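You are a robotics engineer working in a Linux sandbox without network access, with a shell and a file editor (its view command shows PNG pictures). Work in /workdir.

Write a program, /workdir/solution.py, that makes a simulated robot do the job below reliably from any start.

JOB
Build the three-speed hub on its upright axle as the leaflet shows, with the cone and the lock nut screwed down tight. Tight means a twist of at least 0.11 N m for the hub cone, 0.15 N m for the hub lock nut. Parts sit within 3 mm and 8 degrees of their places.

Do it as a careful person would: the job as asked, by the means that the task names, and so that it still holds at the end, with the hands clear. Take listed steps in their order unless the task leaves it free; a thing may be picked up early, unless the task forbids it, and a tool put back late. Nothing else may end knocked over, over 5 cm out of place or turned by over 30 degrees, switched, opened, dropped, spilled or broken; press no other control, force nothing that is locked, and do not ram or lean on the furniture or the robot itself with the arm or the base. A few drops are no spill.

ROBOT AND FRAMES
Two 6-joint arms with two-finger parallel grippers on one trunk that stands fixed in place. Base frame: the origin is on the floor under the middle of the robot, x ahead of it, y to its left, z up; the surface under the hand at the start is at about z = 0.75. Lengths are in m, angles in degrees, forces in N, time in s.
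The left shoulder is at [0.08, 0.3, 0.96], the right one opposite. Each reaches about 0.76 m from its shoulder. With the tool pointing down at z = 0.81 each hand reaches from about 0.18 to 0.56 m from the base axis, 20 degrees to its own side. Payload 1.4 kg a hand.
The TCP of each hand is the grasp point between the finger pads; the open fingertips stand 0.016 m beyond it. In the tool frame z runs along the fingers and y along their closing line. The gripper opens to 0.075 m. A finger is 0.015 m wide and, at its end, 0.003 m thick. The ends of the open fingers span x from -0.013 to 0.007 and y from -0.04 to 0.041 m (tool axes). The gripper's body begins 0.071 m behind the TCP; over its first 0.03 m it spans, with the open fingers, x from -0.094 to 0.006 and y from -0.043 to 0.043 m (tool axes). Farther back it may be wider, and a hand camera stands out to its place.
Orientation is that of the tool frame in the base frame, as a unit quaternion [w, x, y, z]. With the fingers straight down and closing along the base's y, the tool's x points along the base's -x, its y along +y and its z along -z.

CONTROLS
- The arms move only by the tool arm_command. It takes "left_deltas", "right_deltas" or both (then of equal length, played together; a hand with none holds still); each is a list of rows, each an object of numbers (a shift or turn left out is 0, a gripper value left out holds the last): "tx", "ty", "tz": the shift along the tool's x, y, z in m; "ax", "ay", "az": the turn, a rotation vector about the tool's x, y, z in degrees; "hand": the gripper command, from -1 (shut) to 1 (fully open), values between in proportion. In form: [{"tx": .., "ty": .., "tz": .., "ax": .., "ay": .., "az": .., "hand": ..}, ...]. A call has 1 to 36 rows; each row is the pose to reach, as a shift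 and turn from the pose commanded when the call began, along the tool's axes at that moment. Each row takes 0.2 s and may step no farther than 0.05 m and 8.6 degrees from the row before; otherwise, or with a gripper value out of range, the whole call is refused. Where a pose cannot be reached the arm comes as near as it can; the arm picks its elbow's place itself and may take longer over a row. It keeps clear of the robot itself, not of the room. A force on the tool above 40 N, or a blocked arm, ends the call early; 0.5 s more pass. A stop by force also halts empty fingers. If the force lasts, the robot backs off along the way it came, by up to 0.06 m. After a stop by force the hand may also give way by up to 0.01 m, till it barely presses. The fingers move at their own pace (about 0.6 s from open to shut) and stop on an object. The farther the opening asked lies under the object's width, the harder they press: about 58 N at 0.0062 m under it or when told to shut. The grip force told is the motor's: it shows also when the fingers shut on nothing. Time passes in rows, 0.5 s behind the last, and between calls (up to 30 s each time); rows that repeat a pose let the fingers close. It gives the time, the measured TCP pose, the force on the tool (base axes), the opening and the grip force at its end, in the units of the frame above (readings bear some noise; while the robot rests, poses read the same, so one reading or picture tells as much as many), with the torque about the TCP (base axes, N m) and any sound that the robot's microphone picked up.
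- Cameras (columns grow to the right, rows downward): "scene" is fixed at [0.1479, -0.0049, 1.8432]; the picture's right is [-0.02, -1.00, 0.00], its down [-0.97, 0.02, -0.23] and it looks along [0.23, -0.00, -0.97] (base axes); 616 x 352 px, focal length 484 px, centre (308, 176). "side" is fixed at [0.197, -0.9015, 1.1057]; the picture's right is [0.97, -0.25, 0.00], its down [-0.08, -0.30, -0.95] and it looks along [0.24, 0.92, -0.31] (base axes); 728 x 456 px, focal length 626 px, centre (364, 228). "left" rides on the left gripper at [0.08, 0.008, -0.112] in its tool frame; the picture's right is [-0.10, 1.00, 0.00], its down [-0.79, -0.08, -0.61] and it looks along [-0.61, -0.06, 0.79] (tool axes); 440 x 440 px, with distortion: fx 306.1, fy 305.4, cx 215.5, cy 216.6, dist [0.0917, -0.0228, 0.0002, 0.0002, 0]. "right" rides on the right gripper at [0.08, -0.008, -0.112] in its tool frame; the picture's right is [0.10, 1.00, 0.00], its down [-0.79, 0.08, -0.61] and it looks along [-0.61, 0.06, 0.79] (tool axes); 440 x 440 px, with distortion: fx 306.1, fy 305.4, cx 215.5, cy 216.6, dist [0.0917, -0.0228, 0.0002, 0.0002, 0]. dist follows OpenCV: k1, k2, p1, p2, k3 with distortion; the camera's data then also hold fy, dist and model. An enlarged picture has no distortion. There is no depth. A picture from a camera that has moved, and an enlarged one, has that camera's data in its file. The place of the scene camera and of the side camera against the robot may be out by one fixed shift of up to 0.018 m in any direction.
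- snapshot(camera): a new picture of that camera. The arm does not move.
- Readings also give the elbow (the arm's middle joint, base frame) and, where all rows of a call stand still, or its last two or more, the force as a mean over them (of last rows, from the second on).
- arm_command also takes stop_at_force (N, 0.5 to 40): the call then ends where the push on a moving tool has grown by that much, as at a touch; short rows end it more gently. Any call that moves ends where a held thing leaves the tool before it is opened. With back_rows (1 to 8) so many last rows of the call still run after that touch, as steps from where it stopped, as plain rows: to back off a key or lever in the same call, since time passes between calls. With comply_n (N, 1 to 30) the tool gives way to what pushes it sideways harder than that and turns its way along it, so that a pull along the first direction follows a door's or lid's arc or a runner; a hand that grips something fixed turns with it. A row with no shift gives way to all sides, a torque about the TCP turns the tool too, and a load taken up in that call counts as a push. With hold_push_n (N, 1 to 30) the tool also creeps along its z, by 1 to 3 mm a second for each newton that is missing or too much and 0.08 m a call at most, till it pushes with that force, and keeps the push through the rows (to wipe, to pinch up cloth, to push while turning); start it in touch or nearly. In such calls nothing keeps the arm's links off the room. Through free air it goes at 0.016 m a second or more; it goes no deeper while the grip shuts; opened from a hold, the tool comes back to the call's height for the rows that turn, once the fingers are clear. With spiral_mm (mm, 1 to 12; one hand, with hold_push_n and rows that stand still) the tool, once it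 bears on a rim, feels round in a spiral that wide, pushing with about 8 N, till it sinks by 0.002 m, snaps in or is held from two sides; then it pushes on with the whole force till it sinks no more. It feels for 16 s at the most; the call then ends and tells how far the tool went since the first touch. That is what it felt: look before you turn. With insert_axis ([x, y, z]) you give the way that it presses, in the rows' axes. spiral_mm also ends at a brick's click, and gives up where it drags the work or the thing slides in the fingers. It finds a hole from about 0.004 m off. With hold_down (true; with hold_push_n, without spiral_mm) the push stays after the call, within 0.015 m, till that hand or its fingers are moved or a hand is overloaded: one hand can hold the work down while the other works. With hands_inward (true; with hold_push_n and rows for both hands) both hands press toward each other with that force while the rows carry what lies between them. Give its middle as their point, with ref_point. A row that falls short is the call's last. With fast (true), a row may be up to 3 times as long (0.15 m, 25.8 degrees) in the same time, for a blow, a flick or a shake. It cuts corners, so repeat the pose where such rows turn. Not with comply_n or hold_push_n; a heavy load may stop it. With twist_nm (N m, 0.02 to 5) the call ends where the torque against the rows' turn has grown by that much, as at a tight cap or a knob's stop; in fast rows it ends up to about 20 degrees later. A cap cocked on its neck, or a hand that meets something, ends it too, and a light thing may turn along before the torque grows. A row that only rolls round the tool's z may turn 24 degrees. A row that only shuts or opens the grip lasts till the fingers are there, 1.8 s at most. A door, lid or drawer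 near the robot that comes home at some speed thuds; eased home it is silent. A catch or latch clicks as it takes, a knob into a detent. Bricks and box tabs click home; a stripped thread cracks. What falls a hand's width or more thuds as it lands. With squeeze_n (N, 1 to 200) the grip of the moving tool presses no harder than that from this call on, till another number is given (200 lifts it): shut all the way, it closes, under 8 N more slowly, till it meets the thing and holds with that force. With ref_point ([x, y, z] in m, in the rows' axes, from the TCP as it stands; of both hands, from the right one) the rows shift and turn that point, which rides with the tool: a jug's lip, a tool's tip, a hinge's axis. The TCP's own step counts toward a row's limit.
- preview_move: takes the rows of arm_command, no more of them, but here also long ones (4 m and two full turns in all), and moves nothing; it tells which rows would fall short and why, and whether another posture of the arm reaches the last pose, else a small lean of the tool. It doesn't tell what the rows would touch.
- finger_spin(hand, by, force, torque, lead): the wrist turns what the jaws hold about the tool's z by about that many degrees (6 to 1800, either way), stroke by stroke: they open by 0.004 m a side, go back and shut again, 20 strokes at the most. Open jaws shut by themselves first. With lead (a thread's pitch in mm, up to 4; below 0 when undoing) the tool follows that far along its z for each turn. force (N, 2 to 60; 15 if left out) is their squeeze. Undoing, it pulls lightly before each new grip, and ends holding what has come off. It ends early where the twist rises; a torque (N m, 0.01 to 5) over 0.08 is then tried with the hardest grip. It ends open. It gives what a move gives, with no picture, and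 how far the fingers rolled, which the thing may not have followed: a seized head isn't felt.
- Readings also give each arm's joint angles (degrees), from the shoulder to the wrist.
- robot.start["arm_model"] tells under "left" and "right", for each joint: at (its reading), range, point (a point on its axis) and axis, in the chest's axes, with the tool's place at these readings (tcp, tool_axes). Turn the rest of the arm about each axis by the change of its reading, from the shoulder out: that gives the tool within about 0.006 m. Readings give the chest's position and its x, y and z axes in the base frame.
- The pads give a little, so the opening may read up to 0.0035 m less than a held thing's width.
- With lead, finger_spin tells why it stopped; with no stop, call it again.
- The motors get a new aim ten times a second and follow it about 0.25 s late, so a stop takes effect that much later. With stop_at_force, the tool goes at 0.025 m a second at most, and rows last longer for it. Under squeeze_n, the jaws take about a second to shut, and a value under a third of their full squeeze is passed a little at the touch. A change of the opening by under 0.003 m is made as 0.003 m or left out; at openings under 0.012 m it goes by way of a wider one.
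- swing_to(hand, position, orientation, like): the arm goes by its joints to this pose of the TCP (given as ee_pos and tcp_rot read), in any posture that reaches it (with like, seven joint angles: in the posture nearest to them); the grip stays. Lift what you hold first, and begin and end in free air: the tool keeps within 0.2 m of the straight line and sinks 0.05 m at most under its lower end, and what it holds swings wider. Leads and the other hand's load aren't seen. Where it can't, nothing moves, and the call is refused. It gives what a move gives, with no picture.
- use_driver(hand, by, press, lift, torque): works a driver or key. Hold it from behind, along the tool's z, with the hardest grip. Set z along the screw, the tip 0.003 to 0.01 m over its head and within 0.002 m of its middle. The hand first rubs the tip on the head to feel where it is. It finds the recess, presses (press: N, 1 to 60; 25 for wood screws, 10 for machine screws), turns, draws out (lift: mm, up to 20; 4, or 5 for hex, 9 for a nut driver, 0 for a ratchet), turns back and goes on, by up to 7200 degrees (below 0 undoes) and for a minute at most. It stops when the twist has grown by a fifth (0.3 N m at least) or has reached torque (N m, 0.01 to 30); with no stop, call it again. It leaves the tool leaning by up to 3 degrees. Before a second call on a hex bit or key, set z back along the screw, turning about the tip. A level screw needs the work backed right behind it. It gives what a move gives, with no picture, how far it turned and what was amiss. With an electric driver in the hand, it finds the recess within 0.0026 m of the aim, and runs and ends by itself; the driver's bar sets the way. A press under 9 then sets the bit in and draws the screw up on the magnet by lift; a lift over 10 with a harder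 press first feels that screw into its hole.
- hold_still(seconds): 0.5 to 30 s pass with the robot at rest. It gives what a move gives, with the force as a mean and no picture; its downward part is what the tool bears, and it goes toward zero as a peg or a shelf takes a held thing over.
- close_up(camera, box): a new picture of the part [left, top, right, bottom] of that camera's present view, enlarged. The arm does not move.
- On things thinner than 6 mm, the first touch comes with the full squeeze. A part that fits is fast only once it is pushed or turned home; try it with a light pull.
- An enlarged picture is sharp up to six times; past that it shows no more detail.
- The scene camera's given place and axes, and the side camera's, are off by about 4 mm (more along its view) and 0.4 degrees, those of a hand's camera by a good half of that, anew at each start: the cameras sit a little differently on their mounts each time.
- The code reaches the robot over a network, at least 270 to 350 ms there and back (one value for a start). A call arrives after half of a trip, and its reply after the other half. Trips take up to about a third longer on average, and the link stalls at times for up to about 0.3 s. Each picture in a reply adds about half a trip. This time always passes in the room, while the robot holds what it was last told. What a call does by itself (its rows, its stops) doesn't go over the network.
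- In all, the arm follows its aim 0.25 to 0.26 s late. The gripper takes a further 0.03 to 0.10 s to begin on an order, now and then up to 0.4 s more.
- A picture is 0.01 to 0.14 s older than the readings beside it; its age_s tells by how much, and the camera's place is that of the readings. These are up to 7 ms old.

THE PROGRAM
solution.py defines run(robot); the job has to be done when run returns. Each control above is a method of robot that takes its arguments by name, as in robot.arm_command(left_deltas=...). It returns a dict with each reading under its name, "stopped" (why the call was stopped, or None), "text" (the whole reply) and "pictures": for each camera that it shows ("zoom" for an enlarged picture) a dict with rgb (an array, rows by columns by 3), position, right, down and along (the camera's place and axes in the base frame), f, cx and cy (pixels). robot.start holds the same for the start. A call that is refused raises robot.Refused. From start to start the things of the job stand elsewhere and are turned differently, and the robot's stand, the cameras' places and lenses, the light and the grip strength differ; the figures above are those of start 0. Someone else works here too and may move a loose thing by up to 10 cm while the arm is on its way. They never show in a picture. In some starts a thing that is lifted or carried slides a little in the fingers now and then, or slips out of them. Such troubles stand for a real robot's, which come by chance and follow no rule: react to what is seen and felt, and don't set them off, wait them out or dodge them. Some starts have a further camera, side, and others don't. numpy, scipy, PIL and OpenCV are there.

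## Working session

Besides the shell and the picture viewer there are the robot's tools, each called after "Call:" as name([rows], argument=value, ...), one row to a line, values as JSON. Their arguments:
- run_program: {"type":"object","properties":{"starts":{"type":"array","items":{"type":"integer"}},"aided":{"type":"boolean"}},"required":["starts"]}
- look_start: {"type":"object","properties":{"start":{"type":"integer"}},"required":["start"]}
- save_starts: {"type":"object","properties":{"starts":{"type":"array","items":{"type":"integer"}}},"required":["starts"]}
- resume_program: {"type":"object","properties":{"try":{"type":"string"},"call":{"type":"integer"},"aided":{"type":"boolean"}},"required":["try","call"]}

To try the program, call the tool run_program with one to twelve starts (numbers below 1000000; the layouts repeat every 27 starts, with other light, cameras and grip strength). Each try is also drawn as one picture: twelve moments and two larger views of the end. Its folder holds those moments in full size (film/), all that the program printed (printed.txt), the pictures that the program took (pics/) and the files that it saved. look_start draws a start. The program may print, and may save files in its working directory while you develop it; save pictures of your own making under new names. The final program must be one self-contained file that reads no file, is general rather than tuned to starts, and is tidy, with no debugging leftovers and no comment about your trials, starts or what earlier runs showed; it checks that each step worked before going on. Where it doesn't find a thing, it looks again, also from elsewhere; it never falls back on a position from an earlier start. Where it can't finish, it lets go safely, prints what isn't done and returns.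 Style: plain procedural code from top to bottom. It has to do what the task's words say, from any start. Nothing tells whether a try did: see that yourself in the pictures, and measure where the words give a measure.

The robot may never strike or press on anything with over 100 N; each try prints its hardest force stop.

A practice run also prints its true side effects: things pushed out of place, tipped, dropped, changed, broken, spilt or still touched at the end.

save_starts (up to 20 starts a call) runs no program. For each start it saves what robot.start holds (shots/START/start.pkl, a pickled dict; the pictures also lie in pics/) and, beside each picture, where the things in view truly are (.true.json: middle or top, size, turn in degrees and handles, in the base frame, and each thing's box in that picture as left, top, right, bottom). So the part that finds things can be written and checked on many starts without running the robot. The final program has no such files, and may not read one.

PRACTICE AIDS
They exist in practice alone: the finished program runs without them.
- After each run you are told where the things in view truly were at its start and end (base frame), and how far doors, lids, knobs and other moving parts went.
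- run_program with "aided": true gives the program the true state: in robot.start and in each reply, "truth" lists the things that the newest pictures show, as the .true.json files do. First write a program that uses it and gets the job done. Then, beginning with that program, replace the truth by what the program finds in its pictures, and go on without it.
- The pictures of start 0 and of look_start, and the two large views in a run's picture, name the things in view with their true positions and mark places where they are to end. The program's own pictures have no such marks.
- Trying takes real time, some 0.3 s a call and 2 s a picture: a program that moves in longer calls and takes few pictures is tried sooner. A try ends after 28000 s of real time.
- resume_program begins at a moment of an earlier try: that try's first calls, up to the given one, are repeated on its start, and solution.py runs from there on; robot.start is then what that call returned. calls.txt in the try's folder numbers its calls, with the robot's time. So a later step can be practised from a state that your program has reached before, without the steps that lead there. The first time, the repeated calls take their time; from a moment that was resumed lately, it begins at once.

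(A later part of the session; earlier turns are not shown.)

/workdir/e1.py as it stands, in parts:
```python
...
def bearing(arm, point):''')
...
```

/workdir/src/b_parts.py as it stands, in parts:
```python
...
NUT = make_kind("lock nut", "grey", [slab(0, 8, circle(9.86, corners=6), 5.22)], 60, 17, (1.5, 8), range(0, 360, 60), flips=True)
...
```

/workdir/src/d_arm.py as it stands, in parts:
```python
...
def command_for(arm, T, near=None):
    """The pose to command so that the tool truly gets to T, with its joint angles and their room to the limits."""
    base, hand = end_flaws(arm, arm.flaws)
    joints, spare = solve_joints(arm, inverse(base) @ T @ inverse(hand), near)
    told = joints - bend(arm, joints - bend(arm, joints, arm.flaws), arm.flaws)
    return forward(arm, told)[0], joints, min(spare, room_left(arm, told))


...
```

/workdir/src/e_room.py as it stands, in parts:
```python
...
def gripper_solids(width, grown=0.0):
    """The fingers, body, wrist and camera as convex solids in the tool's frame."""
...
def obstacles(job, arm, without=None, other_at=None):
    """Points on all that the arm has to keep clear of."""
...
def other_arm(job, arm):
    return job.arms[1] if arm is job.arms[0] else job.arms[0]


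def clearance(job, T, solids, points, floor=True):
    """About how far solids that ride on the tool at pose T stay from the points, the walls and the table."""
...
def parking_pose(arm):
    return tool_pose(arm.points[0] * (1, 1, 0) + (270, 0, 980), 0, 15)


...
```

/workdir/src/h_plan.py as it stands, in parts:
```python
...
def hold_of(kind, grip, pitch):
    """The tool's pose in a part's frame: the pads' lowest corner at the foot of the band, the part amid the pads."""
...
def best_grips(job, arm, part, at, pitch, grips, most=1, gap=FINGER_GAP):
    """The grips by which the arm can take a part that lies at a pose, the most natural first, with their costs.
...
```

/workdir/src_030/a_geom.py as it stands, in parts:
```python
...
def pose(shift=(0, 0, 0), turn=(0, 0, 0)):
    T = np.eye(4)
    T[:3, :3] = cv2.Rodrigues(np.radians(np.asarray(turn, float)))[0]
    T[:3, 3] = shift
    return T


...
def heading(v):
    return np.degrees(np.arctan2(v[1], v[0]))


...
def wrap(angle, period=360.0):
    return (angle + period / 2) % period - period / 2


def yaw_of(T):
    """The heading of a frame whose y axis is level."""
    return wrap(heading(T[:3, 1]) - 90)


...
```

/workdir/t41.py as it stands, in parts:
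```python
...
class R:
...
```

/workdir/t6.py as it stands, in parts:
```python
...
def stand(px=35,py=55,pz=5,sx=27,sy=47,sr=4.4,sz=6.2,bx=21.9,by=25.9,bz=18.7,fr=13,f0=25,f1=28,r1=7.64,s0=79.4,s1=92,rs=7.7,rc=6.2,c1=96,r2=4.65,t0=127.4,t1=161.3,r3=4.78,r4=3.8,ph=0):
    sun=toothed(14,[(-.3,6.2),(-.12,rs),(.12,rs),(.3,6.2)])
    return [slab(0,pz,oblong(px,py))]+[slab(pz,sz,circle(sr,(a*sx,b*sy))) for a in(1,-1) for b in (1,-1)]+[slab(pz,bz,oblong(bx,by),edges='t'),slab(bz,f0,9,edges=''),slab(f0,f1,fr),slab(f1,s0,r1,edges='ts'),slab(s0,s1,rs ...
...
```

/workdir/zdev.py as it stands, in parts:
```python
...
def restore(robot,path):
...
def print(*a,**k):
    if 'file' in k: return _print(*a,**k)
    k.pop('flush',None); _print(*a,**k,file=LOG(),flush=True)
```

```bash
cd /workdir; sed -n 260,500p src/i_handle.py; cat x8.py
```

```text
    note("anchor", arm, view, SimpleNamespace(shape=STAND + AXLE, name="stand"), seen, found, difference(seen, job.stand))
    arm.bias = job.stand @ inverse(seen) if found > 0.4 else np.eye(4)


def set_pose(job, part, T):
    """Gives a part of the hub a new pose; what sits on its pins goes along."""
    for other in job.parts:
        if other.fitted and other.base is part:
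            set_pose(job, other, T @ inverse(part.pose) @ other.pose)
    part.pose = T


def measure(job, arm, base=None):
    """Sees the held part and what it goes onto (the axle, or the part base) with both cameras. Tells how clear it was."""
    watcher, kind = other_arm(job, arm), arm.held.kind
    focus = apply(tool_now(arm) @ arm.grip, (kind.middle, 0, kind.height / 2 - 6))
    field = max(2 * kind.radius + 18, kind.height + 32, 0 if base is None else 56)
    own, other = close_up(arm, focus, field), close_up(watcher, focus, field + 20)
    screens = screens_near(job, focus, base)[:-1]

    def unpack(x):
        tool = pose(x[6:9]) @ own.tool
        return tool, nudged(tool @ arm.grip, x[:6]), job.stand if base is None else nudged(base.pose, x[12:])

    def layout(x):
        tool, held, target = unpack(x)
        entries = []
        for view, eye in ((own, tool @ arm.mount), (other, pose(x[9:12]) @ watcher.bias @ other.eye)):
            back = inverse(eye)
            shapes = [(kind.shape, back @ held), (AXLE, back @ job.stand)] + ([] if base is None else [(base.kind.shape, back @ target)])
            covers = [(shape, back @ T) for shape, T in screens] + [view.hand] + ([] if view is own else [(own.hand[0], back @ tool)])
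            entries += [(view, shape, T, covers + shapes[:k] + shapes[k + 1:]) for k, (shape, T) in enumerate(shapes)]
        return entries

    spread = np.r_[0.6, 0.6, 0.6, [1.5 * tilt_freedom(kind)] * 2, 1.5 if kind.period else 0.01, 1.5, 1.5, 1.5, 0.4, 0.4, 0.4,
                   [] if base is None else (0.5, 0.5, 0.3, 0.3, 0.3, 2)]
    x, _, found = fit_edges(layout, spread, np.r_[np.zeros(6), arm.bias[:3, 3], np.zeros(len(spread) - 9)])
    tool, held, target = unpack(x)
    note("measure", layout(x), x, np.array(found))
    arm.bias, arm.grip = pose(x[6:9]), inverse(tool) @ held
    if base is not None:
        set_pose(job, base, target)
    return found[0]


def line_up(job, arm, height, tolerance):
    """Brings the held part upright over its seat, its underside at a height. Each try is allowed a little more."""
    part, kind = arm.held, arm.held.kind
    base = fitted(job, GUIDES[kind.name])[0] if kind.name in GUIDES else part.base
    base = base if height < AXLE_TIP else None
    for slack in (1, 1, 1.3, 1.6, 2, 2.5, 3):
        if measure(job, arm, base) < 0.3:
            look_in_hand(job, arm)
        held, seat = held_pose(arm), job.stand if base is None else base.pose @ pose(base.kind.height * UP)
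        seat = seat if part.base is None else part.base.pose @ part.seat
        error = difference(pose((*seat[:2, 3], TABLE + height), (0, 0, heading((seat if kind in (PLATE, PAWL) else held)[:, 0]))), held)
        note("line up", error)
        if np.hypot(*error[:2]) < tolerance * slack and abs(error[2]) < max(2, tolerance) and np.abs(error[3:]).max() < 1.2 * slack:
            return
        home_in(arm, inverse(arm.bias) @ nudged(held, error) @ inverse(arm.grip), 0.8 * tolerance * slack)
    raise Trouble(f"the {kind.name} can't be lined up")


def deepest(job, arm):
    """How low the held part can be brought before the hand meets the axle or the hub."""
    kind, height = arm.held.kind, held_height(arm)
    points, solids = obstacles(job, arm), gripper_solids(kind.width + FINGER_GAP)
    tool = raised(arm.bias @ tool_now(arm), -height)
    least = min(2.0, clearance(job, raised(tool, height), solids, points) - 0.5)
    while height > SEATS[kind.name] and clearance(job, raised(tool, height - 1), solids, points) > least:
        height -= 1
    return max(height, SEATS[kind.name] + 4 * (kind is SMALL_CAGE))


def pass_gate(job, arm, gate, tolerance):
    """Gets the held part past a rim at the height gate.

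    The ball ring tips in the fingers when pressed on a rim, so it is tried lightly and lined up anew before it is wiggled.
    """
    kind = arm.held.kind
    for attempt in range(5):
        line_up(job, arm, gate + 3.2, tolerance)
        height = max(gate - 5, deepest(job, arm))
        lightly = kind is BALL_RING and attempt < 3
        if lower(arm, height, 2.5, 4, 6 + attempt) if lightly else work_down(arm, height, 3, 4):
            if kind is not BALL_RING or np.abs(look_in_hand(job, arm)[3:5]).max() < 4:
                return
        move(arm, raised(arm.aim, max(0, tool_now(arm)[2, 3] - arm.aim[2, 3]) + gate + 10 - held_height(arm)), step=6, settle=0)
        look_in_hand(job, arm)
    raise Trouble(f"the {kind.name} does not go on")


def bring_home(job, arm, gates):
    """Takes the held part through its gates down to its seat, or as near to it as the hand can go."""
    kind = arm.held.kind
    for gate, tolerance in gates:
        if held_height(arm) > gate + 20:
            work_down(arm, gate + 7, 35, near=3)
        pass_gate(job, arm, gate, tolerance)
    if kind in (CONE, NUT):
        lower(arm, SEATS[kind.name], 7)
    else:
        work_down(arm, deepest(job, arm), 10, near=2)


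def look_at_hub(job, arm, part, rise=2.0, twist=5.0):
    """Measures a part on the hub against the axle, searching within rise and twist. Returns the share of its edges found."""
    kind, other = part.kind, other_arm(job, arm)
    focus = apply(part.pose, (kind.middle, 0, kind.height / 2 + 8))
    view = close_up(arm, focus, max(2 * kind.radius, kind.height + 2 * rise) + 40)
    screens = screens_near(job, focus, part)[:-1] + [(gripper_solids(other.width, 0.8), tool_now(other))]
    spread = np.r_[0.4, 0.4, 2, 1, 1, 4 if kind.period else 0.01, np.full(3, 0.4 if at_post(arm) else 1.5)]
    bias = arm.bias if at_post(arm) else np.eye(4)
    seat = job.stand if part.base is None else part.base.pose @ part.seat
    lowest = TABLE + SEATS[kind.name]
    upright = pose((*seat[:2, 3], max(part.pose[2, 3], lowest)), (0, 0, heading(part.pose[:, 0])))

    def layout(x, start):
        back = inverse(pose(x[6:]) @ bias @ view.eye)
        shapes = [(kind.shape, back @ nudged(start, x[:6])), (AXLE, back @ job.stand)]
        covers = [(shape, back @ T) for shape, T in screens] + [view.hand]
        return [(view, shape, T, covers + [shapes[1 - k]]) for k, (shape, T) in enumerate(shapes)]

    twist = min(twist, kind.period / 2)
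    starts = [raised(upright, z) @ spin(turn) for z in np.arange(-(rise // 1.5), rise // 1.5 + 1) * 1.5
              for turn in np.arange(-(twist // 5), twist // 5 + 1) * 5 if upright[2, 3] + z > lowest - 1.6]
    starts = sorted(starts, key=lambda start: -edge_score(*layout(np.zeros(9), start)[0]))[:2]
    fits = [(start, *fit_edges(lambda x: layout(x, start), spread)) for start in starts]
    start, x, _, found = max(fits, key=lambda fit: fit[3][0])
    note("hub", layout(x, start), kind.name, np.r_[difference(nudged(start, x[:6]), job.stand)[:3], lean_of(nudged(start, x[:6])), heading(nudged(start, x[:6])[:, 0])], x[6:], np.array(found))
    if found[0] > 0.35:
        arm.bias = bias if at_post(arm) else pose(x[6:])
        set_pose(job, part, nudged(start, x[:6]))
    return found[0]


# ---------------------------------------------------------------- turning things about the axle

def grip_pose(arm, part, yaw, pitch):
    """The tool's pose for a part on the axle: a little high, to stay off what is under it."""
    return inverse(arm.bias) @ pose(part.pose[:3, 3] + UP) @ hold_of(part.kind, yaw, pitch)


def grip_on_axle(arm, part, yaw, pitch, squeeze):
    """Shuts the fingers on a part that sits on the axle; higher up, if they catch something wider below it."""
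    kind, opening, goal = part.kind, arm.opening, grip_pose(arm, part, yaw, pitch)
    for _ in range(4):
        steer(arm, goal, 1.5)
        if abs(goal[2, 3] - tool_now(arm)[2, 3]) > 1.8:
            home_in(arm, goal, 1.5, 0)
        set_fingers(arm, 0, squeeze_n=squeeze)
        note("grip", arm.width, arm.reply[arm.side + "_grasp_force"], arm.reply[arm.side + "_ft_torque"])
        if -4.5 < arm.width - kind.width < (1.2 if kind is NUT else 3):
            return
        goal = raised(goal, 1.5 if arm.width > kind.width else -1)
        set_fingers(arm, opening)
    raise Trouble(f"the fingers missed the {kind.name}")


def swing(arm, part, pitch, first, last, lead=0.0, **options):
    """Swings the hand about the axle from one heading to another, sinking by lead for each turn clockwise."""
    offset = arm.aim[:3, 3] - grip_pose(arm, part, first, pitch)[:3, 3]
    yaws = np.linspace(first, last, int(np.ceil(abs(last - first) / 7.5)) + 1)[1:]
    return follow(arm, [pose(offset * (0, 0, 1) + UP * lead * (yaw - first) / 360) @ grip_pose(arm, part, yaw, pitch) for yaw in yaws], **options)


def straddle(job, way, part, yaw):
    """Brings the open fingers down on both sides of a part that sits on the axle."""
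    arm, kind = way.arm, part.kind
    park(job, other_arm(job, arm))
    set_fingers(arm, kind.width + 2 * (SWING_GAP if part.base is None or kind is PLATE else FINGER_GAP))
    arm.bias = np.eye(4)
    above = min(kind.height - kind.band[0] + 8, 14)
    travel(job, arm, raised(grip_pose(arm, part, yaw, way.pitch), above))
    look_at_hub(job, arm, part)
    steer(arm, raised(grip_pose(arm, part, yaw, way.pitch), above - 4), 1.5, 2)
    move(arm, raised(arm.aim, 5 - above), step=5, settle=0)


def stroke(job, way, part, first, last, squeeze, lead=0.0, **options):
    """Grips a part on the axle, turns it, and lets it go. Returns the turn, and whether a growing twist ended it."""
    arm, kind = way.arm, part.kind
    grip_on_axle(arm, part, first, way.pitch, squeeze)
    start = yaw_of(tool_now(arm))
    swing(arm, part, way.pitch, first, last, lead, **options)
    turned, stopped = wrap(yaw_of(tool_now(arm)) - start), "torque grew" in (arm.reply["stopped"] or "")
    note("stroke", turned, arm.reply[arm.side + "_ft_torque"], arm.reply[arm.side + "_force"], arm.width, difference(tool_now(arm), arm.aim), arm.reply["stopped"])
    set_fingers(arm, kind.width + 2 * SWING_GAP)
    set_pose(job, part, raised(part.pose, lead * turned / 360) @ spin(turned))
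    return turned, stopped


def doorway(way, yaw):
    """The heading nearest to yaw along which the hand has reach to spare for coming to the hub and leaving it."""
    middle = (way.low + way.high) / 2
    return float(np.clip(yaw, middle - 25, middle + 25))


def leave_hub(job, way, part, yaw):
    swing(way.arm, part, way.pitch, yaw, doorway(way, yaw))
    move(way.arm, raised(way.arm.aim, 16), step=8, settle=0)
    park(job, way.arm)


def turn_on_axle(job, part, angle):
    """Turns the carrier or the pawl plate by its rim."""
    way, goal = choose_swing(job, part), heading(part.pose[:, 0]) + angle
    middle = (way.low + way.high) / 2
    at = doorway(way, middle - angle / 2)
    straddle(job, way, part, at)
    for _ in range(8):
        left = wrap(goal - heading(part.pose[:, 0]))
        if abs(left) < 5:
            break
        half = np.clip(left, way.low - way.high, way.high - way.low) / 2
        swing(way.arm, part, way.pitch, at, middle - half)
        stroke(job, way, part, middle - half, middle + half, 15)
        at = middle + half
        look_at_hub(job, way.arm, part, 0, 10)
    leave_hub(job, way, part, at)


def screw_down(job, part):
    """Screws the cone or the nut down, stroke by stroke, until it withstands the twist in two strokes running."""
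    way, kind = choose_swing(job, part), part.kind
    note("swing", way.arm.side, way.pitch, way.low, way.high)
    at, tight = doorway(way, way.high), 0
    straddle(job, way, part, at)
    for _ in range(int(10 * 360 / min(way.high - way.low - 30, 120)) + 4):
        first = way.high - ((way.high - heading(part.pose[:, 0])) % 60 if kind is NUT else 0)
        swing(way.arm, part, way.pitch, at, first)
        turned, stopped = stroke(job, way, part, first, way.low, 32, LEAD, twist_nm=TWISTS[kind.name])
        at = first + turned
        look_at_hub(job, way.arm, part, 1.5, 30)
        tight = tight + 1 if stopped and (not tight or turned > -50) else int(stopped)
        if tight == 2:
            break
    leave_hub(job, way, part, at)
    if tight < 2:
        raise Trouble(f"the {kind.name} does not come tight")
RESUME=None; LAST=18
final_run=run
def run(robot):
    cv2.setNumThreads(1)
    robot=Tap(robot); NOTE['robot']=robot; t0=time.time()
    try:
        if RESUME:
            job=restore(robot,'/workdir/runs/%s/cp_%d.pkl'%RESUME)
            for n,k in list(enumerate(ORDER))[RESUME[1]:LAST]:
                if not build(job,k): print('FAILED',n,k.name); break
                checkpoint(job,str(n+1))
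            clear_hands(job)
        else:
            del ORDER[LAST:]; final_run(robot)
    except Exception: print(traceback.format_exc()[-1200:])
    print('calls',robot.n,'wall',round(time.time()-t0),'in calls',round(robot.wall),'cpu',round(time.process_time()))
```

```bash
cd /workdir; cat src/e_room.py; cat src/b_parts.py; cat > t58.py <<'E'
exec(open('t41.py').read().split('def dry')[0])
job=restore(R(),'runs/030_start18/cp_0.pkl'); job.tried=[]
nut=[p for p in job.parts if p.kind is NUT][0]; print(nut.pose[:3,3],heading(nut.pose[:,0]), job.stand[:3,3])
for arm in job.arms:
    for pitch in (-20,-10,0,10,20,30,40):
        print(arm.side,pitch,[best_grips(job,arm,nut,nut.pose,pitch,NUT.grips,3,gap) for gap in (4,2.5,1.5)],end=' ')
        for g in NUT.grips:
            T=nut.pose@hold_of(NUT,g,pitch)
            if abs(wrap(yaw_of(T)-bearing(arm,T[:3,3])))<115:
                so=gripper_solids(25)
                print('|',round(yaw_of(T)),round(command_for(arm,T)[2]),round(clearance(job,T,so,obstacles(job,arm,nut,parking_pose(other_arm(job,arm))),False),1),end=' ')
        print()
E
python3 t58.py
```

```text
# ---------------------------------------------------------------- keeping clear of things

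TABLE = 750.0
TRUNK = (convex(box((-400, 174), (-700, 700), (0, 862))), *(convex(prism(62, 860, 1020) + (70, y, 0)) for y in (300, -300)))
FINGER_STEPS = [(16, -7, 2.8), (-12, -24, 7.5), (-40, -42, 19), (-62, -94, 26), (-71, -94, 26)]  # z, front x, thickness
GRIPPERS = {}


def gripper_solids(width, grown=0.0):
    """The fingers, body, wrist and camera as convex solids in the tool's frame."""
    key = (round(width * 2) / 2, grown)
    if key not in GRIPPERS:
        solids = []
        for sign in (1, -1):
            levels = [box((front - grown, 6 + grown), sign * np.array([key[0] / 2 - grown, key[0] / 2 + thick + grown]), [z + grown])
                      for z, front, thick in FINGER_STEPS]
            solids += [np.r_[lower, upper] for lower, upper in zip(levels, levels[1:])]
        wide = max(45, key[0] / 2 + 26)
        solids += [box((-94, 8), (-wide, wide), (-80, -63)), box((-94, 8), (-46, 46), (-101, -68)), box((-100, -10), (-42, 42), (-275, -101))]
        if not grown:
            solids += [box((-10, 80), (-14, 14), (-137, -114)), apply(pose((80, 0, -112), (0, -37.5, 0)), box((-14, 14), (-25, 25), (-24, 3)))]
        GRIPPERS[key] = tuple(convex(corners) for corners in solids)
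    return GRIPPERS[key]


def obstacles(job, arm, without=None, other_at=None):
    """Points on all that the arm has to keep clear of."""
    points = [job.fixed_points]
    points += [apply(part.pose, part.kind.studs) for part in job.parts if part is not arm.held and part is not without]
    other = other_arm(job, arm)
    for solid in gripper_solids(other.width):
        halfway = (solid.corners[:, None] + solid.corners[None])[np.triu_indices(len(solid.corners))] / 2
        points.append(apply(other.aim if other_at is None else other_at, halfway))
    return np.concatenate(points)


def other_arm(job, arm):
    return job.arms[1] if arm is job.arms[0] else job.arms[0]


def clearance(job, T, solids, points, floor=True):
    """About how far solids that ride on the tool at pose T stay from the points, the walls and the table."""
    local = apply(inverse(T), points)
    local = local[np.linalg.norm(local - (-10, 0, -90), axis=1) < 240]
    corners = apply(T, np.concatenate([solid.corners for solid in solids]))
    gaps = [distance_to(solid, local).min() for solid in solids if len(local)] + [distance_to(wall, corners).min() for wall in job.walls + job.leaflet]
    return min(gaps + [corners[:, 2].min() - TABLE if floor else 50.0])


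def riding_solids(arm):
    """The gripper and its load, as they hang from the pose that the tool is aimed at."""
    if arm.held is None:
        return gripper_solids(max(arm.width, arm.opening))
    kind, hang = arm.held.kind, inverse(arm.aim) @ tool_now(arm)
    load = apply(arm.grip, prism(kind.radius, 0, kind.height) + (kind.middle, 0, 0))
    return tuple(convex(apply(hang, corners)) for corners in [load] + [solid.corners for solid in gripper_solids(arm.width)])


def lifted(arm, T, height, within):
    """T raised to a height and drawn in toward the arm's base as far as needed."""
    out = pose((0, 0, max(0, height - T[2, 3]))) @ T
    inward = pose(-10 * toward(bearing(arm, T[:3, 3])))
    while extent(arm, out[:3, 3]) > 150 and (extent(arm, out[:3, 3]) > within or not reaches(arm, out, 3)):
        out = inward @ out
    return out


def plan_route(job, arm, start, goal):
    """Corner poses of the lowest way to the goal that is in reach and clear, or None."""
    solids, points = riding_solids(arm), obstacles(job, arm)
    ends = [(T, clearance(job, T, solids, points)) for T in (start, goal)]
    lowest = min(start[2, 3], goal[2, 3])
    for margin in (14, 6):
        for within in (1000, 330):
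            for height in [lowest] + [z for z in (830, 870, 910, 950, 990, 1030) if z > lowest + 5]:
                corners = [start, lifted(arm, start, height, within), lifted(arm, goal, height, within), goal]
                joints = None
                for T in (T for A, B in zip(corners, corners[1:]) for T in between(arm, A, B, 10, 4)):
                    needed = min([margin] + [gap - 1.5 + np.linalg.norm((T - end)[:3, 3] * (0.2, 0.2, 0.02)) for end, gap in ends])
                    _, joints, spare = command_for(arm, T, joints)
                    if spare < 0.5 or clearance(job, T, solids, points) < needed:
                        break
                else:
                    return corners
    return None


def travel(job, arm, goal, settle=2):
    """Takes the tool to a pose through free air, aiming higher by as much as its load pulls it down."""
    if arm.adrift or np.linalg.norm(difference(tool_now(arm), arm.aim)[:3]) > 6:
        note("adrift", arm.side, arm.adrift, difference(tool_now(arm), arm.aim))
        regain_command(arm)
    if arm.held:
        sags = np.arange(arm.aim[2, 3] - tool_now(arm)[2, 3], 0, -3)
        goal = next((raised(goal, sag) for sag in sags if reaches(arm, raised(goal, sag), 1.5)), goal)
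    corners = plan_route(job, arm, arm.aim, goal)
    if corners is None:
        raise Trouble(f"the {arm.side} arm has no clear way")
    rows = []
    for A, B in zip(corners, corners[1:]):
        if np.abs(difference(A, B)).max() > 0.5:
            rows += between(arm, A, B, 25 if arm.held else 35, 7.5) + [B]
    if not follow(arm, rows + [goal] * settle):
        raise Trouble(f"the {arm.side} arm was stopped on its way: {arm.reply['stopped']}")


def parking_pose(arm):
    return tool_pose(arm.points[0] * (1, 1, 0) + (270, 0, 980), 0, 15)


def park(job, arm):
    if np.abs(difference(arm.aim, parking_pose(arm))).max() > 3:
        travel(job, arm, parking_pose(arm), settle=1)
        regain_command(arm)
# ---------------------------------------------------------------- the stand and the parts (origin: middle of the underside)

AXLE_TIP = 160.9
SUN_TOP = 92.3
LEAD = 1.0
STAND = ([slab(0, 4.8, oblong(35, 55))]
         + [slab(4.8, 6.05, circle(4.4, (27 * a, 47 * b))) for a in (1, -1) for b in (1, -1)]
         + [slab(4.8, 18.4, oblong(21.9, 25.9), edges="t"), slab(18.4, 25.2, 9, edges=""), slab(25.2, 27.8, 12.9)])
AXLE = [slab(27.8, 79.5, 7.75, edges="ts"), slab(79.5, SUN_TOP, 7.4, edges=""), slab(SUN_TOP, 94.9, 4.72, edges=""),
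        slab(94.9, 127.2, 4.72), slab(127.2, AXLE_TIP - 1, 4.75, edges="s"), slab(AXLE_TIP - 1, AXLE_TIP, 3.8, edges="t")]
FINGER_RIM = np.array([(0, 13.8), (1, 14.2), (1.8, 14.9), (2.5, 14.2), (2.9, 13), (7.2, -12), (15, -31)])
PLANET_PINS = [spin(angle) @ pose((14.25, 0, 8)) for angle in (-30, 90, 210)]
PAWL_PINS = [spin(angle) @ pose((15.5, 0, 8), (0, 0, 90)) for angle in (0, 180)]


def finger_rims(width):
    """The outer rims of the two fingers as the hand's camera sees them, and their pose in the tool's frame."""
    line = np.r_[FINGER_RIM, FINGER_RIM[-2:0:-1]] + (width / 2, 0)
    return [slab(5.9, 6, line * (sign, 1), edges="t") for sign in (1, -1)], pose(turn=np.full(3, 120 / 3 ** 0.5))


def ball_cage(radius, bore):
    return [slab(0, 0.8, radius, bore), slab(0.8, 6.1, radius - 1, bore + 1, edges=""), slab(6.1, 6.9, radius, bore)]


def pins(places, radius, top):
    return [piece for T in places for piece in (slab(8, top - 0.8, circle(radius, T[:2, 3], 24)),
                                                slab(top - 0.8, top, circle(radius - 0.8, T[:2, 3], 24), edges="t"))]


def make_kind(name, colour, shape, period, width, band, grips=None, middle=0.0, flips=False):
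    """A kind of part. It looks the same every period degrees (0: round) and, if it flips, upside down.

    The fingers take it by its width, in a band of heights round the point (middle, 0); grips lists the headings
    that the hand may have against it.
    """
    points = studs(shape)
    return SimpleNamespace(name=name, colour=colour, shape=shape, period=period, width=width, band=band, flips=flips,
                           grips=range(0, 360, 10) if grips is None else grips, middle=middle, studs=points,
                           radius=np.linalg.norm(points[:, :2] - (middle, 0), axis=1).max(), height=points[:, 2].max())


PAWL_OUTLINE = [4.03 * toward(angle)[:2] for angle in np.linspace(80, 280, 25)] + [(14.45, -1.42), (14.45, 1.42)]
CLUTCH_OUTLINE = [apply(spin(angle), corner)[:2] for angle in range(0, 360, 90)
                  for corner in [(17, -3.5, 0), (17, 3.5, 0)] + [12 * toward(a) for a in np.linspace(17, 73, 10)]]

LARGE_CAGE = make_kind("large ball cage", "brass", ball_cage(12.87, 8.47), 0, 25.7, (1, 7), flips=True)
DRIVER = make_kind("sprocket driver", "grey", [
    slab(0, 2.5, toothed(14, [(-0.37, 25.1), (-0.07, 31.2), (0.07, 31.2), (0.37, 25.1)]), 8.27), slab(2.5, 6.05, 18.65, 8.27, edges="ts"),
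    slab(6.05, 23.7, 16.24, 8.27, edges="s"), slab(23.7, 24.8, 15.65, 9.4, edges="t")], 360 / 14, 32.5, (15, 25))
BALL_RING = make_kind("brass ball ring", "brass", [
    slab(0.6, 2.6, 28, 16.4, edges="bs"), slab(2.6, 3.2, 27.4, 16.5, edges="t"), slab(3.2, 11.2, 24.8, 16.35, edges="ts"),
    slab(11.2, 11.8, 24.2, 16.35, edges="t")], 0, 49.6, (4.5, 12))
SPRING = make_kind("red spring", "red", [slab(0, 0.6, 10.5, 9.2, edges="b"), slab(0.6, 8.2, 10.8, 8.9, edges="s"),
                                         slab(8.2, 8.8, 10.5, 9.2, edges="t")], 0, 22, (1, 8.5), flips=True)
CLUTCH = make_kind("sliding clutch", "grey", [slab(0, 7.8, CLUTCH_OUTLINE, 8.34)], 90, 34, (1, 8), range(0, 360, 90), flips=True)
CARRIER = make_kind("planet carrier", "grey", [slab(0.6, 7.4, 20.5, 8.27), slab(7.4, 8, 19.9, 9.2, edges="t")]
                    + pins(PLANET_PINS, 2.2, 27.1), 120, 41, (1, 8))
PLANET = make_kind("planet gear", "brass", [slab(0, 12, toothed(14, [(-0.36, 5.83), (-0.14, 7.08), (0.14, 7.08), (0.36, 5.83)]), 2.37)],
                   360 / 14, 13, (4, 12), flips=True)
GEAR_RING = make_kind("gear ring", "grey", [slab(0, 41.9, 24.4, 22, edges="bs"), slab(30, 42.3, 22, 20.3, edges=""),
                                            slab(41.9, 42.4, 23.9, 22, edges="t")], 0, 48.8, (30, 42))
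PLATE = make_kind("pawl plate", "grey", [slab(0, 7.9, 20.5, 8.2, *[circle(2.42, T[:2, 3], 24) for T in PLANET_PINS]),
                                         slab(7.9, 15.6, 10.6, 8.2, edges="ts"), slab(15.6, 16, 10.2, 8.6, edges="t")]
                  + pins(PAWL_PINS, 1.82, 17), 360, 41, (1.5, 8))
PAWL = make_kind("blue pawl", "blue", [slab(0, 8.85, PAWL_OUTLINE, 2)], 360, 18.5, (3, 9), (0, 90, 180, 270), 5.2, flips=True)
SHELL = make_kind("hub shell", "grey", [
    slab(0, 4.3, 27.8, edges="bs"), slab(4.3, 6.55, 36), slab(6.55, 62.3, 27.8, edges="s"), slab(62.3, 64.6, 36),
    slab(64.6, 72.7, 27.9, edges="ts"), slab(72.7, 79.8, 19.05, 5.36, edges="ts"), slab(79.8, 83.2, 19.05, 11.46, edges="s"),
    slab(83.2, 84, 18.25, 12.26, edges="t")], 0, 38.1, (74.5, 84))
SMALL_CAGE = make_kind("small ball cage", "brass", ball_cage(10.88, 5.48), 0, 21.8, (1, 7), flips=True)
CONE = make_kind("hub cone", "grey", [slab(0, 10.2, 12.2, 4.85), slab(10.2, 10.8, 11.6, 5.95, edges="t")], 0, 24.5, (3, 11), flips=True)
SPACER = make_kind("green spacer", "green", [slab(0.5, 7.4, 10.03, 5.3), slab(7.4, 8.05, 9.5, 6.05, edges="t")], 0, 20, (1, 8), flips=True)
NUT = make_kind("lock nut", "grey", [slab(0, 8, circle(9.86, corners=6), 5.22)], 60, 17, (1.5, 8), range(0, 360, 60), flips=True)
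ORDER = [LARGE_CAGE, DRIVER, BALL_RING, SPRING, CLUTCH, CARRIER, PLANET, PLANET, PLANET, GEAR_RING, PLATE, PAWL, PAWL,
         SHELL, SMALL_CAGE, CONE, SPACER, NUT]
[532.5  100.54 750.  ] 14.446507144832658 [489.44 106.64 750.  ]
right -20 [[], [], []] | 14 -90 -12.7 | 74 -90 1.8 | 134 -90 -16.4 | -46 -90 -3.1 
right -10 [[], [], []] | 14 -90 -1.9 | 74 -90 1.0 | 134 -90 -15.2 | -46 -90 -1.0 
right 0 [[], [], []] | 14 -90 -1.9 | 74 -90 -7.7 | 134 -90 -20.1 | -46 -90 -1.0 
right 10 [[], [], []] | 14 -90 -1.9 | 74 -90 -7.6 | 134 -90 -20.1 | -46 -90 -1.0 
right 20 [[], [], []] | 14 -90 -9.6 | 74 -90 -8.4 | 134 -90 -17.7 | -46 -90 -14.5 
right 30 [[], [], []] | 14 -90 -29.9 | 74 -90 -7.6 | 134 -90 -9.1 | -46 -90 -20.1 
right 40 [[], [], []] | 14 28 -29.8 | 74 21 -7.6 | 134 -90 -0.5 | -46 -90 -20.1 
left -20 [[], [(np.float64(6.6859556536072855), 60)], [(np.float64(6.919779125385757), 60)]] | 14 -90 -12.7 | 74 26 1.8 | -106 -90 -2.2 | -46 -90 -3.1 
left -10 [[], [], [(np.float64(6.945347034890163), 60)]] | 14 -90 -1.9 | 74 26 1.0 | -106 7 -7.3 | -46 -90 -1.0 
left 0 [[], [], []] | 14 -90 -1.9 | 74 24 -7.7 | -106 19 -8.5 | -46 -90 -1.0 
left 10 [[], [], []] | 14 25 -1.9 | 74 21 -7.6 | -106 24 -8.1 | -46 25 -1.0 
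left 20 [[], [], []] | 14 46 -9.6 | 74 15 -8.4 | -106 26 -7.6 | -46 49 -14.5 
left 30 [[], [], []] | 14 60 -29.9 | 74 4 -7.6 | -106 26 -7.6 | -46 65 -20.1 
left 40 [[], [], []] | 14 60 -29.8 | 74 -90 -7.6 | -106 25 -7.6 | -46 71 -20.1 
```

```bash
cd /workdir; grep -n "def studs" -A14 src/a_geom.py; grep -n "fixed_points" src/*.py; grep -n "def set_fingers" -A22 src/d_arm.py; cat zdev.py | sed -n 1,200p | grep -n "def restore" -A25
```

```text
131:def studs(shape):
132-    """Points on a shape's outside, to keep clear of."""
133-    return np.array([(x, y, z) for piece in shape for x, y in along_loop(piece["loops"][0], 3)[0]
134-                     for z in np.linspace(piece["high"], piece["low"], 1 + int(np.ceil((piece["high"] - piece["low"] - 1.2) / 5)))])
135-
136-
137-def edge_points(shape, eye, spacing):
138-    """Points along a shape's edges and contours as seen from eye, with their directions."""
139-    points, directions = [np.zeros((0, 3))], [np.zeros((0, 3))]
140-    for piece in shape:
141-        for loop in piece["loops"]:
142-            flat, ahead = along_loop(loop, spacing)
143-            side = unit(np.roll(loop, -1, 0) - loop)
144-            for mark, z in (("b", piece["low"]), ("t", piece["high"])):
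145-                if mark in piece["edges"]:
src/e_room.py:28:    points = [job.fixed_points]
src/f_survey.py:53:    job.fixed_points = apply(job.stand, studs(STAND + AXLE))
src/g_search.py:236:        if clearance(job, T, gripper_solids(0), job.fixed_points) > 15:
src/i_handle.py:230:    target, points = apply(job.stand, (0, 0, 100)), np.r_[job.fixed_points, apply(job.stand, SHELL.studs)]
src/k_main.py:237:                          fixed_points=np.zeros((0, 3)), table=np.zeros((2, 2)), leaflet=(),
188:def set_fingers(arm, opening, **options):
189-    follow(arm, [arm.aim] * 2, opening, **options)
190-
191-
192-def regain_command(arm):
193-    """Makes the commanded pose known exactly by naming it outright. For free air only."""
194-    for aim in (arm.aim, raised(tool_now(arm), 6)):
195-        command = command_for(arm, aim)[0]
196-        x, y, z, w = Rotation.from_matrix(command[:3, :3]).as_quat().tolist()
197-        try:
198-            take_readings(arm, arm.robot.swing_to(hand=arm.side, position=(command[:3, 3] / 1000).tolist(), orientation=[w, x, y, z],
199-                                                  like=list(arm.reply[arm.side + "_joint angles"])))
200-        except arm.robot.Refused:
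201-            continue
202-        arm.adrift = bool(arm.reply["stopped"])
203-        arm.command, arm.aim = (arm.read, tool_now(arm)) if arm.adrift else (command, aim)
204-        return check_load(arm)
205-
206-
207-# ---------------------------------------------------------------- the hand cameras
208-
209-def placed(arm, picture):
210-    """A view that knows the tool's and the camera's true poses."""
69:def restore(robot,path):
70-    job,robot.n,robot.start=pickle.load(open(path,'rb'))
71-    for a in job.arms: a.robot=robot; a.hold=getattr(a,'hold',None)
72-    job.fixed_points=apply(job.stand,studs(STAND+AXLE))
73-    for p in job.parts:
74-        p.kind=[k for k in ORDER if k.name==p.kind][0]
75-        if p.seat is not None: p.seat=min(PINNED[p.kind.name][1],key=lambda S:np.abs(S-p.seat).sum())
76-    return job
77-
78-_LOG=[]
79-def LOG():
80-    if not _LOG: _LOG.append(open('log.txt','w'))
81-    return _LOG[0]
82-_print=print
83-def print(*a,**k):
84-    if 'file' in k: return _print(*a,**k)
85-    k.pop('flush',None); _print(*a,**k,file=LOG(),flush=True)
```

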